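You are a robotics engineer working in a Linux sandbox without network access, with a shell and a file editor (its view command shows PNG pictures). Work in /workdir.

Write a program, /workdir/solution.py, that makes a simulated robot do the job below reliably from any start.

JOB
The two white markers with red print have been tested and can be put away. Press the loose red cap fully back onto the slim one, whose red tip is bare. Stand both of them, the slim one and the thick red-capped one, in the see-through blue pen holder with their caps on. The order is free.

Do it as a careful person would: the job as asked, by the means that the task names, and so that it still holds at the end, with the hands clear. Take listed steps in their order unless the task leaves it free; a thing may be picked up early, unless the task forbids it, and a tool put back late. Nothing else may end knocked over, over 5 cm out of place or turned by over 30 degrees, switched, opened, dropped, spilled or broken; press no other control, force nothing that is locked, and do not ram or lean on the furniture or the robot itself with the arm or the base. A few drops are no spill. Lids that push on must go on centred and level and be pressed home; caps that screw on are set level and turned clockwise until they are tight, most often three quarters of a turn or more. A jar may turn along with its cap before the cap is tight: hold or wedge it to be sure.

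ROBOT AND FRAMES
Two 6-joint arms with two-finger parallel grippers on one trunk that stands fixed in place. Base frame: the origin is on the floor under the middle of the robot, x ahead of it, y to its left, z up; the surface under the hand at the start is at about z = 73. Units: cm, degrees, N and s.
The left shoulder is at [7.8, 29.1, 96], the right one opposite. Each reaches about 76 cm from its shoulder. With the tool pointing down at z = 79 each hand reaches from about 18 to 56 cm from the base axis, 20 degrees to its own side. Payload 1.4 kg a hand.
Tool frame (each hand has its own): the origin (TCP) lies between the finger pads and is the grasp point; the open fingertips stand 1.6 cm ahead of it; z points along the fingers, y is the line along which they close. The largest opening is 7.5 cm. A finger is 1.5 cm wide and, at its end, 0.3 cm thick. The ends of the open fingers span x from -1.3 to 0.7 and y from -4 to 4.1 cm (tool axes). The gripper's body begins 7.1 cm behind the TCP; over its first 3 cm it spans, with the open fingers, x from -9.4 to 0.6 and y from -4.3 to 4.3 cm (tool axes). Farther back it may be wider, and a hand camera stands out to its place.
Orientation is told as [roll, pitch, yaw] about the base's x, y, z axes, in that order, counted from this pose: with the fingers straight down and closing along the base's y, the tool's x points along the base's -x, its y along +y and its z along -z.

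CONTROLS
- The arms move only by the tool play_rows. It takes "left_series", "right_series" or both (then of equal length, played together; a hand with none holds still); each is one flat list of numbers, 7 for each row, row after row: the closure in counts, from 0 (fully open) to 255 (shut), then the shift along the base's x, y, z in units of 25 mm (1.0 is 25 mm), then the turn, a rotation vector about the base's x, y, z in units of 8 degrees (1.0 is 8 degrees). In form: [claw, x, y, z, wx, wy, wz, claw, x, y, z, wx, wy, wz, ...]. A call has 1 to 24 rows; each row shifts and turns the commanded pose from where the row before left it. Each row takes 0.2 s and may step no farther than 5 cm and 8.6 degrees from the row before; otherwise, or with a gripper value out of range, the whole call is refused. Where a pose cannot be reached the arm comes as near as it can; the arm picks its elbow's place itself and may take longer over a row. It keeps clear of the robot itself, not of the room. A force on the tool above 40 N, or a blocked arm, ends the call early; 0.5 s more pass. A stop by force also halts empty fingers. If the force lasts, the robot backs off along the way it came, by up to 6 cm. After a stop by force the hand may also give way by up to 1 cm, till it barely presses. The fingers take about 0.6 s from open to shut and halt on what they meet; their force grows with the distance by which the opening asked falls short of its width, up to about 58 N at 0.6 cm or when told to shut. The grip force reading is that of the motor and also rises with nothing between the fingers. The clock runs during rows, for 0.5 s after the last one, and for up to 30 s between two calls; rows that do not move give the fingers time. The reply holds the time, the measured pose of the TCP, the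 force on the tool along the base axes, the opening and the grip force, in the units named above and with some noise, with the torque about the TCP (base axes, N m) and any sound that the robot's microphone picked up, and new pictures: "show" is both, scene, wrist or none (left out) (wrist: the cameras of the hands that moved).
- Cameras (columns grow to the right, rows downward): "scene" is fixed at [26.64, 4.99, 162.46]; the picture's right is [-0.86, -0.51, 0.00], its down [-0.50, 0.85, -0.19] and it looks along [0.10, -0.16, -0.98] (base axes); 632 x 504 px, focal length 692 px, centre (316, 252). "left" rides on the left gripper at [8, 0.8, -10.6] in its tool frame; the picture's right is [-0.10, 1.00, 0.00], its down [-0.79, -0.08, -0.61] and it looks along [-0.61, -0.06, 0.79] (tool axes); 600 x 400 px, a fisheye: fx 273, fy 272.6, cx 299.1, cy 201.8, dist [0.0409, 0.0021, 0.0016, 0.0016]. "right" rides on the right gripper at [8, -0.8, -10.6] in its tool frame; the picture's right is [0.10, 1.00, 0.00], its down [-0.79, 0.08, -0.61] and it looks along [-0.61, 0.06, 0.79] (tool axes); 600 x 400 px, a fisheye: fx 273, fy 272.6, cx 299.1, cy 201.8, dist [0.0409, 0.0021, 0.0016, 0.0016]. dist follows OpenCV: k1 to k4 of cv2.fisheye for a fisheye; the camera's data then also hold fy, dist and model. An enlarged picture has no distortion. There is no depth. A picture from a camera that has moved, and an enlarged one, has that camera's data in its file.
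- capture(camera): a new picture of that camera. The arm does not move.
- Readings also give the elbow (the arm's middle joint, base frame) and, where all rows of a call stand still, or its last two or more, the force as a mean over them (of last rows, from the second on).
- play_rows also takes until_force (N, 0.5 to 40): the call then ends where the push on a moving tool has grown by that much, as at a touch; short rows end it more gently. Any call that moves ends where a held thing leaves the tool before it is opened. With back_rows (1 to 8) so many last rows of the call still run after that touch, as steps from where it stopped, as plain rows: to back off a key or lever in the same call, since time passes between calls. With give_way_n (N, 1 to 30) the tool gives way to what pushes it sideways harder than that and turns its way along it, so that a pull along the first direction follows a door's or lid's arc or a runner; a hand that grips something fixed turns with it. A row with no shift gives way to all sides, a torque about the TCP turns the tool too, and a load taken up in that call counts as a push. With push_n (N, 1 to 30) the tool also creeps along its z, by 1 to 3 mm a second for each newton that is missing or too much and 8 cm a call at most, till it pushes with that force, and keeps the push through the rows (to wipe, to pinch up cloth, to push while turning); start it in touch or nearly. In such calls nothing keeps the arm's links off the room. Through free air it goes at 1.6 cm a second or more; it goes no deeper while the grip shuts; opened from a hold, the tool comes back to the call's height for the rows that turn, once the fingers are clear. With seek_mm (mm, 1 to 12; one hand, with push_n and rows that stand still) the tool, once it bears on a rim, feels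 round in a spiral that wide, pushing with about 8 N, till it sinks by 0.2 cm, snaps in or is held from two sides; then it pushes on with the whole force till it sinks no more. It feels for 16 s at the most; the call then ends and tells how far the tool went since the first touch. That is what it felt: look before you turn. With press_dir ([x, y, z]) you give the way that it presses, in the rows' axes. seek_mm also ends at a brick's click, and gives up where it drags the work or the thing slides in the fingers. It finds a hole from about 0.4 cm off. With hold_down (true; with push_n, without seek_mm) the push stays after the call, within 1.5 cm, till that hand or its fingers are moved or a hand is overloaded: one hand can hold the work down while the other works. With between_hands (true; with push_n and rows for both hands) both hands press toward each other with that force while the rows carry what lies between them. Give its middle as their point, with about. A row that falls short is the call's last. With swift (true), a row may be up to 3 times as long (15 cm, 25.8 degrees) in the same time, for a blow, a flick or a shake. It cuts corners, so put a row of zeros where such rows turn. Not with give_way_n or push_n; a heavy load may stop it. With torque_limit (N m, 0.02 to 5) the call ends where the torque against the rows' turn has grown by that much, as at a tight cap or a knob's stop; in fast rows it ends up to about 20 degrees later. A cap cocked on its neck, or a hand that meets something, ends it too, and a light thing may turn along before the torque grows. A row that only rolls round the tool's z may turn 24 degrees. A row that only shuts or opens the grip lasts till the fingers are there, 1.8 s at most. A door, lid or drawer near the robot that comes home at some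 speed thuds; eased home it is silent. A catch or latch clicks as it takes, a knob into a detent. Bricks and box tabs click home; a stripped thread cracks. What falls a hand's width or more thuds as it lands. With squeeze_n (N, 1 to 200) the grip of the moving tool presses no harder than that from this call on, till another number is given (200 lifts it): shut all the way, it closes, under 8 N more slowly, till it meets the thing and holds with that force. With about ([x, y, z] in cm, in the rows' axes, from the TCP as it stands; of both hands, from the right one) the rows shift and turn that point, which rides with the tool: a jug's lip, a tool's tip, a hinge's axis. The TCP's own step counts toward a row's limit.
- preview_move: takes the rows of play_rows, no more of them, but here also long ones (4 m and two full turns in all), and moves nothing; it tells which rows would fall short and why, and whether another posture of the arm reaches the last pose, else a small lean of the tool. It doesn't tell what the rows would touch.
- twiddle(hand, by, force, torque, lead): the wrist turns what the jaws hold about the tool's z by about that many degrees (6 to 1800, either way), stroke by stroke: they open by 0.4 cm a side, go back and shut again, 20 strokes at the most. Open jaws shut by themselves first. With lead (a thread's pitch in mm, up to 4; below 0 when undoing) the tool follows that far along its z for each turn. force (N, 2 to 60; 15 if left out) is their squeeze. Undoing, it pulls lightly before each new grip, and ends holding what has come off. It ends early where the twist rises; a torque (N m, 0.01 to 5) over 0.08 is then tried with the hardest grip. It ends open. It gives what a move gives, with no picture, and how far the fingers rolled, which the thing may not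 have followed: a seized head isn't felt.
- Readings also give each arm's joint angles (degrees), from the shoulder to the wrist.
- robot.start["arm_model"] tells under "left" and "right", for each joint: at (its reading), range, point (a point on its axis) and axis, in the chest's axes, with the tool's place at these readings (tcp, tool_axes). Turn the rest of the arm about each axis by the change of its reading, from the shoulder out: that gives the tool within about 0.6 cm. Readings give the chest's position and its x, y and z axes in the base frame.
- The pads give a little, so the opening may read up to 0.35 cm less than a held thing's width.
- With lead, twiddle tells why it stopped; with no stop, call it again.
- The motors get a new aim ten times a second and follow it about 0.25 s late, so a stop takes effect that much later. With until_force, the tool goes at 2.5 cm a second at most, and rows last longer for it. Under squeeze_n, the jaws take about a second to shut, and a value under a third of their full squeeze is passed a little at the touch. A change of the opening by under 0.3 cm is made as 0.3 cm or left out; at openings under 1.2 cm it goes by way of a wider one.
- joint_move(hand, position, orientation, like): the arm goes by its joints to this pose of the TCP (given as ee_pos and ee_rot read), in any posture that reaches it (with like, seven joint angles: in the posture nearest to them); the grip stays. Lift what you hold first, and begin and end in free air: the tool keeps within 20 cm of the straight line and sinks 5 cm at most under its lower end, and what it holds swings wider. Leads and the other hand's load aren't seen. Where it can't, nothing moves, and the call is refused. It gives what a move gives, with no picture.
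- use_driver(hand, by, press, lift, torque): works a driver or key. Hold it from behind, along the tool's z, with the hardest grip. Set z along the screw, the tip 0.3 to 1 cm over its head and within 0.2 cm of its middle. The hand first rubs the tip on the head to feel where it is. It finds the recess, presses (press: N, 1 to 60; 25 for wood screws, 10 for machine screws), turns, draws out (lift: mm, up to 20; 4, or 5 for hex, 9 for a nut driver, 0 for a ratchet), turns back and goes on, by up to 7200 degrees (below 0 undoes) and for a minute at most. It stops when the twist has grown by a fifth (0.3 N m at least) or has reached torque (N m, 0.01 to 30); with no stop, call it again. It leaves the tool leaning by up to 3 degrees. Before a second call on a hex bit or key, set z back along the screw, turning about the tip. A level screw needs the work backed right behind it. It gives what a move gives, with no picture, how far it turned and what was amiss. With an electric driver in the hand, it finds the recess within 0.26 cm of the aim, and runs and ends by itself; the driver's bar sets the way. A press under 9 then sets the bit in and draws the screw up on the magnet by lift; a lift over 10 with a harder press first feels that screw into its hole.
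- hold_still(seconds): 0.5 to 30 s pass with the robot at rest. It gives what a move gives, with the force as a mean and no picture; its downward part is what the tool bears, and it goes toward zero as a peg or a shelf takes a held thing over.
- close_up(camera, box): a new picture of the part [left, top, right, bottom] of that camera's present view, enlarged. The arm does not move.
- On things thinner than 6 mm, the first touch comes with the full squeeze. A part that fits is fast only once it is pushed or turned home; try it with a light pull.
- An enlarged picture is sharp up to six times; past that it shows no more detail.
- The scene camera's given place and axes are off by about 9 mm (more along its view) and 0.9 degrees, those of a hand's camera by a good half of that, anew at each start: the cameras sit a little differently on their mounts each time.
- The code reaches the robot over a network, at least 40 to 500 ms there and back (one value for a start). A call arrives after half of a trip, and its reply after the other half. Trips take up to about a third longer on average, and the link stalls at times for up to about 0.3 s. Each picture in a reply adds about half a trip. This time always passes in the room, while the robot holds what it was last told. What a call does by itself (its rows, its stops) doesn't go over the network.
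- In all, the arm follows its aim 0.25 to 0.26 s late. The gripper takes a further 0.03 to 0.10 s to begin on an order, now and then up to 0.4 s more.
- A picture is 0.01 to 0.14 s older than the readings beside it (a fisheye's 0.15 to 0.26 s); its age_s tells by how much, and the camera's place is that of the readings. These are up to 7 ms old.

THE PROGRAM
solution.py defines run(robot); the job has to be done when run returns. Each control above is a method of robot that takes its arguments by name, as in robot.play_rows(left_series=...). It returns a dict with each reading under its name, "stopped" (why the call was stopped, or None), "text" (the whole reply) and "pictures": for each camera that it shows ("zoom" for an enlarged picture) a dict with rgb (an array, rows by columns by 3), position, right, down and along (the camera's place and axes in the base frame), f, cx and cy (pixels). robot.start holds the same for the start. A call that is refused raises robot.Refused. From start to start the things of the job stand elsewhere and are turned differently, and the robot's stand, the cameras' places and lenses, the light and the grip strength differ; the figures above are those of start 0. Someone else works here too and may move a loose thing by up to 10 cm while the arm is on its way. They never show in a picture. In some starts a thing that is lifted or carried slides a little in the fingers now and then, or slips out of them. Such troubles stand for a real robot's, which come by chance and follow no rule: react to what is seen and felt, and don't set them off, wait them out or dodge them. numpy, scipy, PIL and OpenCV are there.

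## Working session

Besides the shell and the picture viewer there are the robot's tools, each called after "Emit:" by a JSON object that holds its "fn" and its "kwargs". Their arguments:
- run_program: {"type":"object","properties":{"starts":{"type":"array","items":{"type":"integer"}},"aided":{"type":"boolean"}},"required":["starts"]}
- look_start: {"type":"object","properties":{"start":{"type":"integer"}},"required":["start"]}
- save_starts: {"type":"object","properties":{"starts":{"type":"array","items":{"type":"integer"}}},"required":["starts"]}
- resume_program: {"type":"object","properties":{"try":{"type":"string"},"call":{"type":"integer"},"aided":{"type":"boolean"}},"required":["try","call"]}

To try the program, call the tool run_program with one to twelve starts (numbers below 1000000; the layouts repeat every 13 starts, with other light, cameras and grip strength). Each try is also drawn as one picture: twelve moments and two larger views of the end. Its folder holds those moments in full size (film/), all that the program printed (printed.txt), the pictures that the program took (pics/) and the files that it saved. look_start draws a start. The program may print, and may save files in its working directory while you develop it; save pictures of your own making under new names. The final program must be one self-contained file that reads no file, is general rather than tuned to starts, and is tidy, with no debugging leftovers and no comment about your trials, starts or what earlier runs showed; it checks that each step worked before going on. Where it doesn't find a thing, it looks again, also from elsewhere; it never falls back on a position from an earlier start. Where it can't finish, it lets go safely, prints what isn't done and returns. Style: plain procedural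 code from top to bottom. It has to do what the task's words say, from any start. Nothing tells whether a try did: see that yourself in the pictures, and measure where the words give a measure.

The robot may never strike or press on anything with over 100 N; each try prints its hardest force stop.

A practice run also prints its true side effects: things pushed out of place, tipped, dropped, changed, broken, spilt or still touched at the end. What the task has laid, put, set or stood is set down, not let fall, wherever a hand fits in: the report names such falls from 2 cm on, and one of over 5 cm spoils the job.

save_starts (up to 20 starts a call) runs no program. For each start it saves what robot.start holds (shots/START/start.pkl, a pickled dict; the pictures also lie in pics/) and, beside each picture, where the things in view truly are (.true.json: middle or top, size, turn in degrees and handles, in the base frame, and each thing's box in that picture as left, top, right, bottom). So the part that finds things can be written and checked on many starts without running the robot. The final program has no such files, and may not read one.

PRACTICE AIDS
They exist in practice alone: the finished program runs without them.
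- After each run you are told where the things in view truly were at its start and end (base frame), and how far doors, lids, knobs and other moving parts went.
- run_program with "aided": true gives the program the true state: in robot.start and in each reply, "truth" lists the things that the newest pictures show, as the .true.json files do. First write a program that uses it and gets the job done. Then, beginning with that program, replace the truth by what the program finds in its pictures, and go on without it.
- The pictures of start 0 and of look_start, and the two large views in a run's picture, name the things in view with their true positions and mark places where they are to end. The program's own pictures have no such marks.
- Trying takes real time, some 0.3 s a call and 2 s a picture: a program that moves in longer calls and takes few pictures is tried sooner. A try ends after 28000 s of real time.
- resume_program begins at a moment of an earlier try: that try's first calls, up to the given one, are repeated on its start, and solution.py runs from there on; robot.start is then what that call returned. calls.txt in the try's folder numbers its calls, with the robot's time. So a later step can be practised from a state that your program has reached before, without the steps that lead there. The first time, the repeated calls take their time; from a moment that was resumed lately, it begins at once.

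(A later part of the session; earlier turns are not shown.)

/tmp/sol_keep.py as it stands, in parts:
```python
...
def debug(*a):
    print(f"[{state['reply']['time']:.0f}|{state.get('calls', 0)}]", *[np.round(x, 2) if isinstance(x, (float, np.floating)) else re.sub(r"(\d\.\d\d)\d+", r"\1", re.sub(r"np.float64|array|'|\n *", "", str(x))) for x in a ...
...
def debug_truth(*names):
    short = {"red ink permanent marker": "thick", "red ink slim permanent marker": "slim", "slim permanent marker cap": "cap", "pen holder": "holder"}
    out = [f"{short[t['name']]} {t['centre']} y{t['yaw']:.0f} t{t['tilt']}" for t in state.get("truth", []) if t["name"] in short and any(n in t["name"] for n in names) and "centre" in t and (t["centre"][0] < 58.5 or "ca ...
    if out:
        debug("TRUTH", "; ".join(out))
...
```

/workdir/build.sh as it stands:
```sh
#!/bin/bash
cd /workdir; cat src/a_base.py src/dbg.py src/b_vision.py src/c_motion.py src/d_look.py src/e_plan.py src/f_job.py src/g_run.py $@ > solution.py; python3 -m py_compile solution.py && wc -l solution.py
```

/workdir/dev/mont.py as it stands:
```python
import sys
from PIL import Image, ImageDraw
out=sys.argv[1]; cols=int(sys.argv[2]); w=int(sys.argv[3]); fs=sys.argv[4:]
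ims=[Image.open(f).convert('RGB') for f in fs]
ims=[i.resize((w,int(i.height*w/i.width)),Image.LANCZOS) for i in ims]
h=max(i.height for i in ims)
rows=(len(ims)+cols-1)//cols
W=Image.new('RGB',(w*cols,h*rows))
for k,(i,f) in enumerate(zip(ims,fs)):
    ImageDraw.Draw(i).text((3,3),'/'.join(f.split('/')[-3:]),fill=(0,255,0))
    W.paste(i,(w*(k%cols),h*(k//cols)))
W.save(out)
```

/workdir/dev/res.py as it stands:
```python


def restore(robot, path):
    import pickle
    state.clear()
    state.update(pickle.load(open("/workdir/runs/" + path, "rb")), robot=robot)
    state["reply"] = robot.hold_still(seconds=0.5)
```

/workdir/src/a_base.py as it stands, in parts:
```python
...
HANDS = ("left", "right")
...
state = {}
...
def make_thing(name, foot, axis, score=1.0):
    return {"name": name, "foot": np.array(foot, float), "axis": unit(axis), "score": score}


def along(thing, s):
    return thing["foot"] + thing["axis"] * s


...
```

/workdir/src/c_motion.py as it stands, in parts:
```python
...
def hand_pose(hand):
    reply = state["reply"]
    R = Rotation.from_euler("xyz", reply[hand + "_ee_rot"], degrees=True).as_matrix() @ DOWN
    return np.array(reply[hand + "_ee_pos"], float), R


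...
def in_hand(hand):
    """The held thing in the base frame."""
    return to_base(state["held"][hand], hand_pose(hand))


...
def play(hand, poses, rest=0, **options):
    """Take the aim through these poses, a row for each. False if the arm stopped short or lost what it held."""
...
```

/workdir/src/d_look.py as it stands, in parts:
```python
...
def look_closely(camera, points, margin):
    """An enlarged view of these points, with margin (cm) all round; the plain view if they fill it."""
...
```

```bash
cd /workdir; cat > dev/log.sh <<'E'
#!/bin/bash
grep -v "steer\|KEYS\|find scene\|   holder {\| seam \| watch \|travel" runs/$1/printed.txt | sed 's/name: //g; s/, score: 1.0//g; s/axis: //g; s/foot: //g; s/[()]//g; s/  */ /g' | cut -c1-${2:-200}
E
chmod +x dev/log.sh; dev/log.sh 018_start104 | sed -n '1,400p' | awk '/take cap/{f=1} f'
```

```text
[80|58] take cap 0.00, left, {cap, [0.67, 0. , 3.41], [-0.37, 0. , -0.93]}, [0.87, 0.5 , 0. ]
[86|60] pick cap mid [ 34.87 -10.34 75.47] axis [0.01 0.03 1. ] score 0.91 at [35.6 -6.39 83.67]
[89|62] pick cap mid [ 34.92 -10.17 75.41] axis [0.03 0.02 1. ] score 0.77 at [34.54 -9.49 79.69]
[99|68] gap 1.36
[101|70] grip left {cap, [0.67, 0. , 3.41], [-0.37, 0. , -0.93]} -> {cap, [0.65, 0.31, 3.4 ], [-0.37, -0.02, -0.93], score: 0.78} gap 1.36
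[105|71] take bare 0.04, right, {bare, [-7.35, 0. , 3.57], [ 0.94, 0. , -0.34]}, [-1. , 0.02, 0. ]
[108|73] pick bare mid [ 45.05 -15.83 73.48] axis [ 0.03 -1. 0.01] score 0.95 at [ 46.27 -17.72 82.08]
[111|75] pick bare mid [ 44.9 -15.87 73.6 ] axis [ 0.03 -1. 0.01] score 0.92 at [ 44.97 -17.41 77.32]
[118|81] touch 0.33
[121|83] gap 1.12
[123|85] grip right {bare, [-7.35, 0. , 3.57], [ 0.94, 0. , -0.34]} -> {bare, [-6.9 , 0.44, 3.7 ], [ 0.93, -0.02, -0.36], score: 0.56} gap 1.12
[123|85] capping 0.62, [27., 2., 73.], [0.87, 0.5 , 0. ], [ 0.64, -0.77, 0. ]
[131|88] grip right {bare, [-6.9 , 0.44, 3.7 ], [ 0.93, -0.02, -0.36], score: 0.56} -> {bare, [-6.91, 0.26, 4.02], [ 0.93, -0.01, -0.38], score: 0.51} gap 1.12
[141|96] stand -0.06
[146|98] grip left {cap, [0.65, 0.31, 3.4 ], [-0.37, -0.02, -0.93], score: 0.78} -> {cap, [1.21, 0.37, 2.07], [-0.27, -0.02, -0.96], score: 0.84} gap 1.33
[146|99] nib for left bare mid [26.86 -1.69 79.03] axis [-0.03 0.06 1. ] score 0.87 for right bare mid [27.05 2.1 79.33] axis [ 0. -0.02 1. ] score 0.52
[149|100] TEXT [left hand out of reach, approached as far as the arm can: row 4 row 4: the arm would meet the other arm; short by 0.5 cm and 1.0 degrees]
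[150|101] TEXT [left hand out of reach, approached as far as the arm can: row 2 row 2: the arm would meet the other arm; short by 0.3 cm and 0.0 degrees]
[150|101] TRUTH slim [27.7, 1.5, 79.4] y64 t3; cap [27.4, 3.8, 91.1] y99 t5
[155|102] FAILED cap_marker 
[159|105] SURVEY [56.17 -5.69 83.9 ] []
[159|105] TRUTH thick [54.8, -3.8, 80.0] y19 t0; slim [32.3, -23.9, 86.4] y97 t78; cap [30.5, 24.4, 87.3] y-121 t11; holder [55.2, -6.3, 78.4] y-153 t0
[159|105] capping 0.63, [27., 6., 73.], [0.87, 0.5 , 0. ], [ 0.57, -0.82, 0. ]
[165|107] grip right {bare, [-6.91, 0.26, 4.02], [ 0.93, -0.01, -0.38], score: 0.51} -> {bare, [-6.96, 0.18, 4.03], [ 0.93, -0.01, -0.37], score: 0.52} gap 1.12
[175|115] stand 0.08
[179|117] grip left {cap, [1.21, 0.37, 2.07], [-0.27, -0.02, -0.96], score: 0.84} -> {cap, [1.22, 0.36, 2.08], [-0.26, -0.02, -0.96], score: 0.87} gap 1.33
[179|118] nib for left bare mid [27.03 2.53 80.35] axis [0.08 0.16 0.98] score 0.89 for right bare mid [27.05 6.06 79.43] axis [ 0.01 -0.01 1. ] score 0.53
[182|120] sight right bare mid [27.05 6.11 79.42] axis [ 0. -0.02 1. ] score 0.77 cap mid [26.76 6.09 90.06] axis [-0.09 -0.05 1. ] score 0.72
[182|121] sight left bare mid [26.97 2.64 80.17] axis [0.11 0.16 0.98] score 0.92 cap mid [27.67 3.86 90.83] axis [ 0. -0. 1.] score 0.84
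[182|121] offset [-0.1 0.16 2.15] resid [ 0. -0.01 0. 0.01] tilts [-5.4 -4.4] lean [-2.8 -6.85 -0. ]
[182|121] align miss 0.22 gap 2.14 angle 7.34
[182|121] TRUTH slim [27.8, 5.4, 79.4] y64 t3; cap [28.0, 5.5, 90.1] y92 t9
[188|125] sight right bare mid [27.06 6.12 79.41] axis [ 0. -0.02 1. ] score 0.80 cap mid [26.81 5.93 88.98] axis [-0.01 -0.03 1. ] score 0.71
[188|126] sight left bare mid [26.95 2.44 80.07] axis [0.12 0.18 0.98] score 0.90 cap mid [27.78 3.96 89.81] axis [0.05 0.12 0.99] score 0.84
[188|126] offset [-0.24 -0.01 1.1 ] resid [-0. 0.01 -0. -0.01] tilts [-0.73 -0.7 ] lean [-0.3 -1.06 0. ]
[188|126] align miss 0.25 gap 1.1 angle 1.1
[188|126] TRUTH slim [27.8, 5.4, 79.4] y64 t3; cap [27.9, 5.6, 89.0] y92 t2
[201|137] slid 1.19
[218|138] TEXT [the left tool went since the first touch: [-0.02, 0.0, -0.03]]
[218|138] press 18 [-0.01 0.09 1.2 ] F [-3.9, 0.4, 9.6]
[235|139] TEXT [the left tool went since the first touch: [-0.02, 0.02, 0.0]]
[235|139] press 24 [-0.03 0.1 1.2 ] F [-3.7, 2.5, 9.4]
[253|140] TEXT [the left tool went since the first touch: [0.0, 0.02, 0.0]]
[253|140] press 30 [-0.03 0.09 1.21] F [-0.8, -0.7, 9.1]
[255|141] TRUTH slim [27.8, 5.4, 79.4] y64 t3; cap [27.9, 5.6, 89.0] y92 t2
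[259|142] FAILED cap_marker 
[264|145] SURVEY [56.16 -5.69 83.9 ] []
[264|145] TRUTH thick [54.8, -3.8, 80.0] y19 t0; slim [32.3, -23.9, 86.3] y97 t78; cap [29.7, 25.6, 86.8] y-128 t10; holder [55.2, -6.3, 78.4] y-153 t0
[264|145] capping 0.67, [31., 0., 73.], [0.87, 0.5 , 0. ], [ 0.71, -0.71, 0. ]
[269|147] grip right {bare, [-6.96, 0.24, 4.09], [ 0.93, -0.01, -0.37], score: 0.79} -> {bare, [-7.04, 0.19, 4.11], [ 0.93, -0.01, -0.37], score: 0.52} gap 1.12
[279|155] stand -0.24
[283|157] grip left {cap, [1.22, 0.36, 2.08], [-0.26, -0.02, -0.96], score: 0.87} -> {cap, [1.22, 0.33, 2.03], [-0.26, -0.02, -0.97], score: 0.89} gap 1.29
[283|158] nib for left bare mid [31.15 -3.46 78.93] axis [-0.01 0.03 1. ] score 0.87 for right bare mid [31.15 0.14 79.12] axis [ 0. -0.01 1. ] score 0.53
[286|159] TEXT [left hand out of reach, approached as far as the arm can: row 2 row 2: the arm would meet the other arm; short by 0.5 cm and 0.0 degrees]
[287|160] TEXT [left hand out of reach, approached as far as the arm can: row 2 row 2: the arm would meet the other arm; short by 0.7 cm and 0.0 degrees]
[287|160] TRUTH slim [31.9, -0.5, 79.4] y63 t2; cap [29.9, 2.4, 89.6] y97 t8
[291|161] FAILED cap_marker 
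[295|164] SURVEY [56.16 -5.69 83.9 ] []
[295|164] TRUTH thick [54.8, -3.8, 80.0] y19 t0; slim [32.2, -23.8, 86.4] y97 t78; cap [29.7, 25.3, 87.0] y-128 t10; holder [55.2, -6.3, 78.4] y-153 t0
[295|164] capping 0.63, [29., 8., 73.], [0.87, 0.5 , 0. ], [ 0.64, -0.77, 0. ]
[301|166] grip right {bare, [-7.04, 0.19, 4.11], [ 0.93, -0.01, -0.37], score: 0.52} -> {bare, [-7.11, 0.14, 4.14], [ 0.93, -0. , -0.36], score: 0.53} gap 1.12
[311|174] stand -0.07
[316|176] grip left {cap, [1.22, 0.33, 2.03], [-0.26, -0.02, -0.97], score: 0.89} -> {cap, [1.2 , 0.34, 2.03], [-0.25, -0.02, -0.97], score: 0.89} gap 1.29
[316|177] nib for left bare mid [29.24 4.5 79.09] axis [-0.02 0.03 1. ] score 0.87 for right bare mid [29.04 8.1 79.31] axis [-0. -0.02 1. ] score 0.53
[319|179] sight right bare mid [29.07 8.16 79.3 ] axis [-0.01 -0.02 1. ] score 0.78 cap mid [28.09 6.86 88.94] axis [-0.09 -0.05 0.99] score 0.67
[319|180] sight left bare mid [29.22 4.61 78.85] axis [-0.02 0.07 1. ] score 0.87 cap mid [28.96 4.77 89.64] axis [ 0. -0. 1.] score 0.82
[319|180] offset [-0.88 -0.83 1. ] resid [-0. 0. -0. -0.] tilts [-4.78 -4.59] lean [-1.55 -6.56 -0. ]
[319|180] align miss 1.19 gap 1.03 angle 6.69
[319|180] TRUTH slim [29.8, 7.3, 79.4] y64 t2; cap [29.2, 6.4, 89.0] y90 t8
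[325|184] sight right bare mid [29.07 8.17 79.32] axis [-0.01 -0.03 1. ] score 0.80 cap mid [28.79 7.79 89.05] axis [-0.02 -0.03 1. ] score 0.71
[325|185] sight left bare mid [29.14 4.24 78.84] axis [-0.01 0.09 1. ] score 0.87 cap mid [29.95 5.78 89.93] axis [0.03 0.11 0.99] score 0.87
[325|185] offset [-0.22 -0.13 1.22] resid [-0. 0. -0. -0.] tilts [-0.6 -0.51] lean [-0.25 -0.86 0. ]
[325|185] align miss 0.23 gap 1.22 angle 0.9
[325|185] TRUTH slim [29.8, 7.3, 79.4] y64 t2; cap [29.9, 7.3, 89.1] y90 t2
[337|195] slid 1.13
[354|196] TEXT [the left tool went since the first touch: [0.0, 0.01, 0.0]]
[354|196] press 18 [ 0.02 -0.01 1.14] F [-3.8, 0.8, 9.5]
[371|197] TEXT [the left tool went since the first touch: [0.0, 0.03, 0.0]]
[371|197] press 24 [0.01 0.04 1.16] F [-4.4, 0.0, 9.3]
[388|198] TEXT [the left tool went since the first touch: [-0.03, 0.01, 0.0]]
[388|198] press 30 [-0.06 0.05 1.17] F [-3.5, -0.2, 9.7]
[390|199] TRUTH slim [29.8, 7.3, 79.4] y64 t2; cap [29.9, 7.3, 89.1] y90 t2
[395|200] FAILED cap_marker 
[395|200] put down 8.1
[406|207] set down 0.55
[414|211] put down 5.05
[428|220] set down 0.13
[437|230] SURVEY [56.17 -5.69 83.9 ] [bare mid [34.99 9.88 73.65] axis [-0.04 -1. 0. ] score 0.98, cap mid [39.38 19.57 75.15] axis [0. 0. 1.] score 0.85]
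[437|230] TRUTH thick [54.8, -3.8, 80.0] y19 t0; slim [33.8, 8.9, 73.6] y178 t90; cap [38.1, 18.7, 75.1] y-71 t0; holder [55.2, -6.3, 78.4] y-153 t0
[437|230] FAILED look_for_strays [thick],
[437|230] TRUTH thick [54.8, -3.8, 80.0] y19 t0; slim [33.8, 8.9, 73.6] y178 t90; cap [38.1, 18.7, 75.1] y-71 t0; holder [55.2, -6.3, 78.4] y-153 t0
Not done: the cap is not on the slim marker.
Not done: the slim marker does not stand in the holder.
```

```bash
cd /workdir && dev/log.sh 018_start105 | awk '/take cap/{f=1} f' | grep -v "SURVEY\|TRUTH thick" | head -120
```

```text
[120|109] take cap 0.00, left, {cap, [0.67, 0. , 3.41], [-0.37, 0. , -0.93]}, [0.5 , 0.87, 0. ]
[124|111] pick cap mid [40.21 1.33 74.94] axis [-0.01 0.01 1. ] score 0.95 at [40.75 2.12 83.63]
[126|113] pick cap mid [40.17 1.36 75.09] axis [0. 0. 1.] score 0.92 at [39.75 1.69 79.51]
[134|118] gap 1.26
[136|120] grip left {cap, [0.67, 0. , 3.41], [-0.37, 0. , -0.93]} -> {cap, [0.55, 0.18, 3.22], [-0.37, -0.01, -0.93], score: 0.75} gap 1.26
[138|121] take bare 0.66, right, {bare, [-7.35, 0. , 3.57], [ 0.94, 0. , -0.34]}, [-0.98, 0.01, -0.17]
[142|123] pick bare mid [49.61 -7.14 73.06] axis [-0.09 -1. 0.03] score 0.94 at [51.86 -9.08 82.37]
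[144|125] pick bare mid [49.91 -7.34 72.97] axis [-0.09 -0.99 0.03] score 0.75 at [48.98 -8.67 76.9 ]
[151|132] touch 0.86
[153|134] gap 1.11
[155|136] grip right {bare, [-7.35, 0. , 3.57], [ 0.94, 0. , -0.34]} -> {bare, [-6.7 , -0.24, 3.93], [ 0.92, 0.02, -0.4 ], score: 0.52} gap 1.11
[155|136] capping 0.71, [29., 0., 73.], [0.87, 0.5 , 0. ], [ 0.64, -0.77, 0. ]
[162|139] grip right {bare, [-6.7 , -0.24, 3.93], [ 0.92, 0.02, -0.4 ], score: 0.52} -> {bare, [-6.87, -0.23, 4.21], [ 0.92, 0.01, -0.4 ], score: 0.54} gap 1.11
[169|146] stand 0.27
[173|148] grip left {cap, [0.55, 0.18, 3.22], [-0.37, -0.01, -0.93], score: 0.75} -> {cap, [0.51, 0.24, 3.25], [-0.37, -0.01, -0.93], score: 0.89} gap 1.26
[173|149] nib for left bare mid [28.22 -0.44 79.92] axis [-0.02 0.04 1. ] score 0.93 for right bare mid [29.09 0.11 79.66] axis [ 0.01 -0.01 1. ] score 0.55
[176|152] sight right bare mid [29.1 0.18 79.63] axis [ 0.01 -0.02 1. ] score 0.73 cap mid [30.08 1.23 90.46] axis [0.12 0.05 0.99] score 0.79
[176|153] sight left bare mid [28.31 -0.45 79.87] axis [-0.02 0.05 1. ] score 0.91 cap mid [27.98 -0.13 90.63] axis [-0. 0.01 1. ] score 0.91
[176|153] offset [0.75 0.66 2.88] resid [-0.03 0.09 -0.02 -0.12] tilts [ 7.27 -2.83] lean [6.99 1.77 0. ]
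[176|153] align miss 1.01 gap 2.88 angle 7.17
[176|153] TRUTH slim [28.5, 0.4, 79.4] y32 t8; cap [28.2, 0.6, 90.6] y76 t2
[180|157] sight right bare mid [29.14 0.14 79.67] axis [ 0.01 -0.02 1. ] score 0.74 cap mid [28.8 0.39 88.4 ] axis [ 0.04 -0.02 1. ] score 0.77
[180|158] sight left bare mid [28.31 -0.49 79.92] axis [-0.03 0.05 1. ] score 0.90 cap mid [27.08 -0.93 88.54] axis [-0.12 -0.02 0.99] score 0.92
[180|158] offset [-0.18 -0.23 0.88] resid [-0.01 0.03 -0.01 -0.04] tilts [ 1.58 -0.2 ] lean [1.32 0.84 0. ]
[180|158] align miss 0.28 gap 0.89 angle 1.57
[180|158] TRUTH slim [28.5, 0.4, 79.4] y32 t8; cap [27.2, -0.2, 88.5] y76 t5
[185|162] sight right bare mid [29.15 0.19 79.6 ] axis [ 0.01 -0.02 1. ] score 0.73 cap mid [29.12 0.66 88.48] axis [ 0.01 -0.03 1. ] score 0.77
[185|163] sight left bare mid [28.3 -0.51 79.98] axis [-0.03 0.05 1. ] score 0.90 cap mid [27.3 -0.73 88.64] axis [-0.14 -0.04 0.99] score 0.90
[185|163] offset [0.15 0.04 0.99] resid [-0.01 0.03 -0.01 -0.04] tilts [0.2 0.18] lean [0.08 0.3 0. ]
[185|163] align miss 0.16 gap 0.99 angle 0.31
[185|163] TRUTH slim [28.6, 0.5, 79.4] y32 t8; cap [27.5, 0.1, 88.7] y76 t7
[191|169] slid 2.5
[193|170] TRUTH slim [28.6, 0.5, 79.4] y32 t8; cap [27.5, 0.1, 88.7] y76 t7
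[197|171] FAILED cap_marker 
[201|174] capping 0.61, [29., 0., 73.], [0.87, 0.5 , 0. ], [ 0.71, -0.71, 0. ]
[206|176] grip right {bare, [-6.89, -0.2 , 4.27], [ 0.92, 0. , -0.4 ], score: 0.73} -> {bare, [-6.97, -0.22, 4.3 ], [ 0.92, 0. , -0.39], score: 0.54} gap 1.11
[211|182] stand 0.21
[215|184] grip left {cap, [0.51, 0.24, 3.25], [-0.37, -0.01, -0.93], score: 0.89} -> {cap, [0.49, 0.27, 3.26], [-0.37, -0.01, -0.93], score: 0.89} gap 1.26
[215|185] nib for left bare mid [28.24 -0.5 79.82] axis [-0.03 0.04 1. ] score 0.94 for right bare mid [29.03 0.13 79.57] axis [ 0.01 -0.01 1. ] score 0.54
[217|187] sight right bare mid [29. 0.18 79.56] axis [ 0.01 -0.01 1. ] score 0.75 cap mid [29.83 1.37 90.6 ] axis [0.11 0.05 0.99] score 0.81
[217|188] sight left bare mid [28.36 -0.55 79.78] axis [-0.04 0.05 1. ] score 0.89 cap mid [27.91 -0.1 90.76] axis [-0.01 0.01 1. ] score 0.91
[217|188] offset [0.64 0.79 3.05] resid [-0.03 0.09 -0.02 -0.12] tilts [ 6.94 -3.18] lean [6.63 1.85 0. ]
[217|188] align miss 1.04 gap 3.05 angle 6.85
[217|188] TRUTH slim [28.5, 0.4, 79.4] y33 t8; cap [28.1, 0.6, 90.8] y81 t1
[220|191] sight right bare mid [29.01 0.16 79.63] axis [ 0.01 -0.01 1. ] score 0.75 cap mid [28.72 0.49 88.35] axis [ 0.05 -0. 1. ] score 0.78
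[220|192] sight left bare mid [28.26 -0.67 79.87] axis [-0.05 0.06 1. ] score 0.90 cap mid [27.03 -0.93 88.48] axis [-0.12 -0.02 0.99] score 0.93
[220|192] offset [-0.19 -0.1 0.76] resid [-0.01 0.03 -0.01 -0.04] tilts [ 2.42 -0.24] lean [ 1.89 1.59 -0. ]
[220|192] align miss 0.22 gap 0.76 angle 2.46
[220|192] TRUTH slim [28.5, 0.4, 79.4] y33 t8; cap [27.2, -0.1, 88.4] y81 t5
[231|203] slid 1.38
[247|204] TEXT [the left tool went since the first touch: [-0.02, 0.02, -0.01]]
[247|204] press 18 [0.2 0.1 1.35] F [-2.7, 1.5, 9.4]
[264|205] TEXT [the left tool went since the first touch: [-0.01, 0.03, -0.01]]
[264|205] press 24 [0.16 0.14 1.33] F [-3.2, 2.5, 9.1]
[281|206] TEXT [the left tool went since the first touch: [-0.02, 0.04, -0.01]]
[281|206] press 30 [0.13 0.19 1.31] F [-2.8, 2.5, 9.9]
[283|207] TRUTH slim [28.5, 0.4, 79.4] y33 t8; cap [27.2, -0.1, 88.4] y81 t5
[288|208] FAILED cap_marker 
[292|211] capping 0.54, [29., 0., 73.], [0.87, 0.5 , 0. ], [ 0.82, -0.57, 0. ]
[296|213] grip right {bare, [-6.9 , -0.23, 4.29], [ 0.92, 0. , -0.39], score: 0.75} -> {bare, [-6.97, -0.2 , 4.34], [ 0.92, 0. , -0.39], score: 0.54} gap 1.11
[302|219] stand 0.2
[306|221] grip left {cap, [0.49, 0.27, 3.26], [-0.37, -0.01, -0.93], score: 0.89} -> {cap, [0.56, 0.22, 3.28], [-0.38, -0. , -0.93], score: 0.87} gap 1.26
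[306|222] nib for left bare mid [28.39 -0.63 79.63] axis [-0.08 0.04 1. ] score 0.93 for right bare mid [29.08 0.19 79.56] axis [-0. -0.02 1. ] score 0.54
[308|225] sight right bare mid [29.04 0.22 79.54] axis [-0. -0.03 1. ] score 0.74 cap mid [29.18 1.72 89.56] axis [0.14 0.03 0.99] score 0.82
[308|226] sight left bare mid [28.38 -0.65 79.63] axis [-0.08 0.05 1. ] score 0.89 cap mid [27.3 0.19 89.71] axis [ 0.01 -0.01 1. ] score 0.91
[308|226] offset [-0.06 1.25 2.03] resid [-0.03 0.07 -0.02 -0.09] tilts [ 8.88 -5.98] lean [8.7 1.94 0. ]
[308|226] align miss 1.3 gap 1.99 angle 8.85
[308|226] TRUTH slim [28.6, 0.4, 79.4] y32 t9; cap [27.5, 1.0, 89.7] y90 t2
[313|230] sight right bare mid [29.05 0.19 79.58] axis [-0. -0.02 1. ] score 0.66 cap mid [28.77 0.21 88.2 ] axis [ 0.05 -0.03 1. ] score 0.74
[313|231] sight left bare mid [28.34 -0.8 79.61] axis [-0.08 0.06 0.99] score 0.91 cap mid [27.09 -1.17 88.3 ] axis [-0.14 -0.04 0.99] score 0.92
[313|231] offset [-0.16 -0.25 0.64] resid [-0.01 0.03 -0.01 -0.03] tilts [ 2.67 -0.4 ] lean [ 1.89 2.15 -0. ]
[313|231] align miss 0.29 gap 0.64 angle 2.86
[313|231] TRUTH slim [28.6, 0.4, 79.4] y32 t9; cap [27.2, -0.4, 88.3] y91 t7
[315|233] sight right bare mid [29.08 0.23 79.52] axis [-0. -0.03 1. ] score 0.74 cap mid [28.95 0.47 88.46] axis [-0.02 -0.04 1. ] score 0.79
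[315|234] sight left bare mid [28.28 -0.81 79.66] axis [-0.08 0.06 1. ] score 0.91 cap mid [27.21 -1.03 88.62] axis [-0.18 -0.08 0.98] score 0.92
[315|234] offset [0.12 0.03 0.95] resid [-0.02 0.04 -0.02 -0.05] tilts [-1.25 0.36] lean [-0.98 -0.85 -0. ]
[315|234] align miss 0.14 gap 0.95 angle 1.29
[315|234] TRUTH slim [28.6, 0.4, 79.4] y32 t9; cap [27.4, -0.2, 88.6] y91 t10
[322|241] slid 2.46
[324|242] TRUTH slim [28.6, 0.4, 79.4] y32 t9; cap [27.4, -0.2, 88.6] y91 t10
[328|243] FAILED cap_marker 
[332|246] capping 0.56, [33., 0., 73.], [0.9 , 0.44, 0. ], [ 0.77, -0.64, 0. ]
[336|248] grip right {bare, [-6.99, -0.21, 4.4 ], [ 0.92, 0. , -0.4 ], score: 0.74} -> {bare, [-7.05, -0.16, 4.38], [ 0.92, 0. , -0.39], score: 0.54} gap 1.11
[343|255] stand 0.03
[347|257] grip left {cap, [0.56, 0.22, 3.28], [-0.38, -0. , -0.93], score: 0.87} -> {cap, [0.53, 0.22, 3.23], [-0.38, -0. , -0.93], score: 0.87} gap 1.26
[347|258] nib for left bare mid [32.17 -0.82 79.48] axis [-0.06 0.05 1. ] score 0.95 for right bare mid [33. 0.15 79.4 ] axis [ 0.01 -0.02 1. ] score 0.55
[349|260] sight right bare mid [32.97 0.19 79.46] axis [ 0.01 -0.02 1. ] score 0.75 cap mid [33.6 1.2 90.02] axis [0.13 0.04 0.99] score 0.82
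[349|261] sight left bare mid [32.16 -0.83 79.49] axis [-0.06 0.05 1. ] score 0.93 cap mid [31.6 -0.4 90.24] axis [0. 0. 1.] score 0.90
[349|261] offset [0.36 0.68 2.58] resid [-0.03 0.08 -0.03 -0.1 ] tilts [ 7.49 -4.36] lean [ 7.29 1.55 -0. ]
[349|261] align miss 0.8 gap 2.57 angle 7.41
[349|261] TRUTH slim [32.5, 0.3, 79.4] y28 t8; cap [31.8, 0.4, 90.3] y86 t2
[353|265] sight right bare mid [32.98 0.17 79.52] axis [ 0.01 -0.02 1. ] score 0.76 cap mid [32.59 0.44 88.22] axis [ 0.05 -0.02 1. ] score 0.79
[353|266] sight left bare mid [32.2 -0.93 79.52] axis [-0.07 0.05 1. ] score 0.91 cap mid [30.95 -1.08 88.6 ] axis [-0.11 -0.03 0.99] score 0.92
[353|266] offset [-0.34 -0.14 0.81] resid [-0.02 0.04 -0.01 -0.05] tilts [ 2.06 -0.83] lean [ 1.81 0.96 -0. ]
[353|266] align miss 0.37 gap 0.81 angle 2.05
[353|266] TRUTH slim [32.5, 0.3, 79.4] y28 t8; cap [31.1, -0.3, 88.5] y86 t6
[356|269] sight right bare mid [32.99 0.2 79.46] axis [ 0.01 -0.02 1. ] score 0.74 cap mid [33. 0.52 88.39] axis [ 0.02 -0.03 1. ] score 0.79
[356|270] sight left bare mid [32.19 -0.92 79.58] axis [-0.07 0.05 1. ] score 0.91 cap mid [31.22 -1.03 88.66] axis [-0.15 -0.04 0.99] score 0.93
[356|270] offset [0.08 0. 0.95] resid [-0.01 0.03 -0.01 -0.04] tilts [0.21 0.17] lean [ 0.08 0.37 -0. ]
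[356|270] align miss 0.07 gap 0.95 angle 0.38
[356|270] TRUTH slim [32.5, 0.3, 79.4] y28 t8; cap [31.4, -0.2, 88.6] y86 t8
[364|277] slid 2.44
[366|278] TRUTH slim [32.5, 0.3, 79.4] y28 t8; cap [31.4, -0.2, 88.6] y86 t8
[370|279] FAILED cap_marker 
[370|279] put down 8.08
[380|288] set down -0.22
[387|292] put down 5.05
[400|302] set down 0.02
[408|312] FAILED look_for_strays [thick],
Not done: the cap is not on the slim marker.
Not done: the slim marker does not stand in the holder.
```

```bash
cd /workdir && dev/log.sh 018_start106 | awk '/take cap/{f=1} f' | grep -v "SURVEY\|TRUTH thick" | head -32; awk -F'[|\\]]' '$2>=126 && $2<=141' runs/018_start104/printed.txt | grep steer | cut -c1-200;
```

```text
[66|57] take cap 0.00, left, {cap, [0.67, 0. , 3.41], [-0.37, 0. , -0.93]}, [ 0.98, -0.17, 0. ]
[70|59] pick cap mid [29.92 2.72 74.9 ] axis [ 0.03 -0. 1. ] score 0.89 at [29.29 1.96 83.52]
[73|61] pick cap mid [30.03 2.74 74.79] axis [ 0.04 -0. 1. ] score 0.81 at [30.08 3.43 79.1 ]
[79|65] gap 1.41
[80|67] grip left {cap, [0.67, 0. , 3.41], [-0.37, 0. , -0.93]} -> {cap, [0.56, 0.01, 3.23], [-0.37, -0.01, -0.93], score: 0.75} gap 1.41
[84|68] take bare 0.78, right, {bare, [-7.35, 0. , 3.57], [ 0.94, 0. , -0.34]}, [-0.98, -0.01, -0.17]
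[87|70] pick bare mid [39.66 -5.73 74.44] axis [ 0.01 -1. -0.03] score 0.95 at [39.38 -9.19 81.93]
[89|72] pick bare mid [39.62 -5.9 74.25] axis [ 0.01 -1. -0.03] score 0.79 at [38.92 -7.65 77.87]
[98|81] touch 0.14
[101|83] gap 1.12
[102|85] grip right {bare, [-7.35, 0. , 3.57], [ 0.94, 0. , -0.34]} -> {bare, [-7.56, -0.12, 4.17], [ 0.96, 0. , -0.28], score: 0.62} gap 1.12
[102|85] capping 0.54, [31., -4., 73.], [0.87, 0.5 , 0. ], [ 0.87, -0.5 , 0. ]
[110|88] grip right {bare, [-7.56, -0.12, 4.17], [ 0.96, 0. , -0.28], score: 0.62} -> {bare, [-7.62, -0.22, 4.52], [ 0.96, -0. , -0.3 ], score: 0.58} gap 1.12
[117|95] stand 0.16
[121|97] grip left {cap, [0.56, 0.01, 3.23], [-0.37, -0.01, -0.93], score: 0.75} -> {cap, [0.56, 0.05, 3.3 ], [-0.36, -0.02, -0.93], score: 0.78} gap 1.41
[121|98] nib for left bare mid [30.53 -3.09 78.69] axis [0.05 0. 1. ] score 0.93 for right bare mid [31.15 -3.99 79.54] axis [ 0.02 -0. 1. ] score 0.59
[124|101] sight right bare mid [31.15 -3.94 79.53] axis [ 0.01 -0.01 1. ] score 0.79 cap mid [30.52 -4.63 89.57] axis [-0.07 -0.05 1. ] score 0.88
[124|102] sight left bare mid [30.72 -3.36 78.58] axis [0.06 0.02 1. ] score 0.90 cap mid [30.91 -2.92 89.19] axis [-0.01 0.01 1. ] score 0.84
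[124|102] offset [-0.63 -0.39 1.39] resid [ 0.01 -0.02 0.01 0.03] tilts [-5.06 2.95] lean [-4.73 -1.87 0. ]
[124|102] align miss 0.75 gap 1.39 angle 5.07
[124|102] TRUTH slim [31.1, -4.2, 79.4] y49 t4; cap [30.5, -4.0, 89.1] y161 t2
[126|104] sight right bare mid [31.16 -3.95 79.55] axis [ 0.01 -0.01 1. ] score 0.79 cap mid [31.36 -4.02 89.02] axis [ 0. -0.02 1. ] score 0.87
[126|105] sight left bare mid [30.55 -3.43 78.69] axis [0.07 0.01 1. ] score 0.92 cap mid [31.74 -2.53 88.68] axis [0.07 0.04 1. ] score 0.86
[126|105] offset [0.1 0.06 0.91] resid [ 0. -0.01 0. 0.01] tilts [-0.78 0.92] lean [-0.97 0.21 0. ]
[126|105] align miss 0.12 gap 0.91 angle 1.0
[126|105] TRUTH slim [31.1, -4.1, 79.4] y49 t3; cap [31.4, -3.6, 88.6] y161 t3
[136|115] slid 1.33
[151|116] STOP stopped in row 4 left hand: it sank and bears again, or is held from two sides; the commanded pose is now the measured one
[151|116] TEXT [the left tool went since the first touch: [-0.01, -0.13, -1.23], heard: snap, stopped in row 4 left hand: it sank and bears again, or is held from two sides; the commanded pose is now 
[151|116] press 18 [ 0. -0.32 0.09] F [1.0, -0.2, 0.8]
[154|119] seat cap mid [31.38 -4.1 84.79] axis [ 0.02 -0. 1. ] score 0.85 9.28
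[154|119] TRUTH slim [31.2, -4.1, 79.4] y49 t3; cap [31.3, -3.9, 84.5] y162 t3
[191|127]       steer l by [ 0.27  0.06 -0.4 ] off [ 0.08 -0.09  0.13] 0.3 lag [ 0.05 -0.02 -0.56] w [0.5 0.7 0.8 0.4 0.7 0.2] Fz 1.6
[192|128]       steer l by [-0.08  0.09 -0.4 ] off [-0.06  0.1  -0.07] 0.6 lag [ 0.1  -0.12 -0.48] w [0.2 0.6 0.8 0.6 0.3 0.1] Fz 2.7
[193|129]       steer l by [ 0.06 -0.09 -0.4 ] off [ 0.03 -0.02  0.13] 0.1 lag [ 0.01 -0.11 -0.63] w [0.3 0.7 1.  0.9 0.4 0.1] Fz 1.0
[194|130]       steer l by [-0.03  0.03 -0.4 ] off [ 0.01 -0.01 -0.07] 0.1 lag [-0.   -0.1  -0.56] w [0.3 0.5 1.  0.8 0.4 0.1] Fz 1.2
[195|131]       steer l by [-0.01  0.02 -0.4 ] off [-0.02  0.08  0.01] 0.1 lag [ 0.01 -0.18 -0.56] w [0.4 0.6 0.9 0.9 0.5 0.1] Fz 1.4
[196|132]       steer l by [ 0.01 -0.08 -0.4 ] off [ 0.02 -0.02  0.  ] 0.2 lag [-0.02 -0.16 -0.57] w [0.4 0.7 0.9 0.7 0.4 0.1] Fz 1.0
[197|133]       steer l by [-0.02  0.03 -0.4 ] off [0.11 0.06 0.03] 0.2 lag [-0.04 -0.15 -0.58] w [0.2 0.8 0.8 0.7 0.5 0.1] Fz 1.3
[198|134]       steer l by [-0.11 -0.05 -0.4 ] off [-0.02 -0.05 -0.01] 0.3 lag [-0.12 -0.17 -0.57] w [0.2 0.8 0.7 0.5 0.3 0. ] Fz 1.8
[199|135]       steer l by [ 0.02  0.06 -0.4 ] off [-0.06 -0.08  0.25] 0.2 lag [-0.01 -0.04 -0.83] w [0.1 1.2 0.8 0.7 0.4 0. ] Fz 4.1
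[200|136]       steer l by [ 0.06  0.08 -0.4 ] off [-0.   -0.02  0.36] 0.2 lag [ 0.04  0.04 -1.19] w [0.1 1.7 1.  1.2 0.5 0.1] Fz 5.4
[201|137]       steer l by [ 0.    0.02 -0.4 ] off [ 0.04 -0.01  0.37] 0.3 lag [-0.01  0.06 -1.56] w [0.1 2.2 1.3 1.6 0.6 0.1] Fz 8.0
[255|141]       steer l by [0.  0.  5.5] off [-0.88  1.02 -0.75] 0.7 lag [ 1.03 -1.36  0.94] w [0.  0.  5.  2.1 0.  0. ] Fz -2.6
```

```bash
cd /workdir && ls runs/018_start10[456]/state_* runs/016_start101/state_*; cat > dev/x1.py <<'E'


def peek(tag):
    for cam in HANDS:
        m = in_hand("right")
        c = in_hand("left")
        pts = [along(m, 9.3), along(m, 11.5)] if cam == "right" else [c["foot"], c["foot"] - 1.5 * c["axis"]]
        v = look_closely(cam, pts, 1.2)
        im = np.clip(v["rgb"][:, :, ::-1].astype(float) * 1.5, 0, 255).astype(np.uint8)
        cv2.imwrite(f"peek_{tag}_{cam}.jpg", im)
    debug("peek", tag, hand_pose("left")[0], hand_pose("right")[0], state["reply"]["left_ft_force"])
    debug_truth("red ink slim permanent marker", "slim permanent marker cap")


def run(robot):
    restore(robot, "018_start104/state_115_align.pkl")
    state["held"]["left"] = make_thing("cap", [1.22, 0.36, 2.08], [-0.26, -0.02, -0.96])
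    p, R = hand_pose("left")
    state["aim"]["left"] = p + [0, 0.06, -1.56], R
    peek("a")
    play("left", [], 4, push_n=18, seek_mm=9, press_dir=[0, 0, -1])
    peek("b")
E
./build.sh dev/res.py dev/x1.py
```

```text
runs/016_start101/state_042_insert.pkl
runs/016_start101/state_140_align.pkl
runs/016_start101/state_185_align.pkl
runs/018_start104/state_025_insert.pkl
runs/018_start104/state_096_align.pkl
runs/018_start104/state_115_align.pkl
runs/018_start104/state_155_align.pkl
runs/018_start104/state_174_align.pkl
runs/018_start105/state_078_insert.pkl
runs/018_start105/state_146_align.pkl
runs/018_start105/state_182_align.pkl
runs/018_start105/state_219_align.pkl
runs/018_start105/state_255_align.pkl
runs/018_start106/state_022_insert.pkl
runs/018_start106/state_095_align.pkl
runs/018_start106/state_156_insert.pkl
1609 solution.py
```

Emit:
{"fn": "resume_program", "kwargs": {"try": "018_start104", "call": 137, "aided": true}}

```text
start 104: the program ran to its end; ended at 222 s after 6 calls; force stops 0; side effects: marker red is still touched; marker red/cap is still touched; picture: runs/019_start104/film.png
truly, at the start (base frame, cm): red ink permanent marker middle [44.8, 0.4, 73.8], turned 179.0 degrees; pen holder top [55.2, -6.3, 73.4], turned -153.0 degrees; red ink slim permanent marker middle [45.0, -16.6, 73.6], turned 180.0 degrees; slim permanent marker cap middle [34.9, -8.0, 75.1], turned 180.0 degrees; refillable permanent marker cap middle [46.8, 11.4, 73.8], turned 117.0 degrees; permanent marker cap middle [44.7, -4.7, 73.8], turned 179.0 degrees; fineliner cap middle [50.1, 2.7, 73.6], turned 56.0 degrees; black ink refillable permanent marker middle [51.4, 13.7, 73.8], turned 117.0 degrees; pen holder middle [55.2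, -6.3, 78.4], turned -153.0 degrees; fineliner middle [54.5, -0.2, 73.5], turned 56.0 degrees; rubber stamp middle [49.0, 27.0, 76.9], turned -160.0 degrees; curled top note middle [63.7, -27.2, 75.9], its own corners [[68.0, -26.7, 79.0], [59.6, -28.8, 79.0], [59.8, -29.6, 73.6], [68.2, -27.5, 73.6]], 36% lying open; sticky note pad middle [63.2, -25.2, 73.3], turned -166.0 degrees; click pen middle [63.0, -26.2, 74.0], turned 104.0 degrees; slim permanent marker cap middle [65.9, -0.7, 73.7], turned 28.0 degrees; slim whiteboard marker cap middle [69.3, 3.5, 73.7], turned 20.0 degrees
truly, at the end (base frame, cm): red ink permanent marker middle [54.8, -3.8, 80.0], turned 19.0 degrees; pen holder top [55.2, -6.3, 73.4], turned -153.0 degrees; red ink slim permanent marker middle [27.8, 5.4, 79.4], turned 64.0 degrees; slim permanent marker cap middle [28.3, 5.7, 85.7], turned 87.0 degrees; refillable permanent marker cap middle [46.8, 11.4, 73.8], turned 117.0 degrees; fineliner cap middle [50.1, 2.7, 73.6], turned 56.0 degrees; black ink refillable permanent marker middle [51.4, 13.7, 73.8], turned 117.0 degrees; permanent marker cap middle [54.9, -3.8, 85.2], turned 19.0 degrees; fineliner middle [54.5, -0.2, 73.5], turned 56.0 degrees; pen holder middle [55.2, -6.3, 78.4], turned -153.0 degrees; rubber stamp middle [49.0, 27.0, 76.9], turned -160.0 degrees; slim permanent marker cap middle [65.9, -0.7, 73.7], turned 28.0 degrees; slim whiteboard marker cap middle [69.3, 3.5, 73.7], turned 20.0 degrees; black ink slim permanent marker middle [68.3, -5.2, 73.7], turned 28.0 degrees; black ink slim whiteboard marker middle [71.0, -1.3, 73.7], turned 20.0 degrees; ink pad middle [50.0, 41.0, 73.8], turned 180.0 degrees
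[203|117] peek a [27.4   3.98 86.77] [27.52  4.99 81.02] [0.0, -0.8, 8.2]
[203|117] TRUTH slim [27.8, 5.4, 79.4] y64 t3; cap [28.1, 5.7, 85.8] y92 t2
[221|118] TEXT [the left tool went since the first touch: [0.19, -0.02, -0.06]]
[221|120] peek b [27.55  3.94 86.64] [27.57  5.01 81.02] [-2.6, 4.1, 11.4]
[221|120] TRUTH slim [27.8, 5.4, 79.4] y64 t3; cap [28.3, 5.7, 85.7] y87 t5
```

```bash
cd /workdir/runs/019_start104 && python ../../dev/mont.py /tmp/m.png 2 700 peek_a_* peek_b_*
```

```text
(no output)
```

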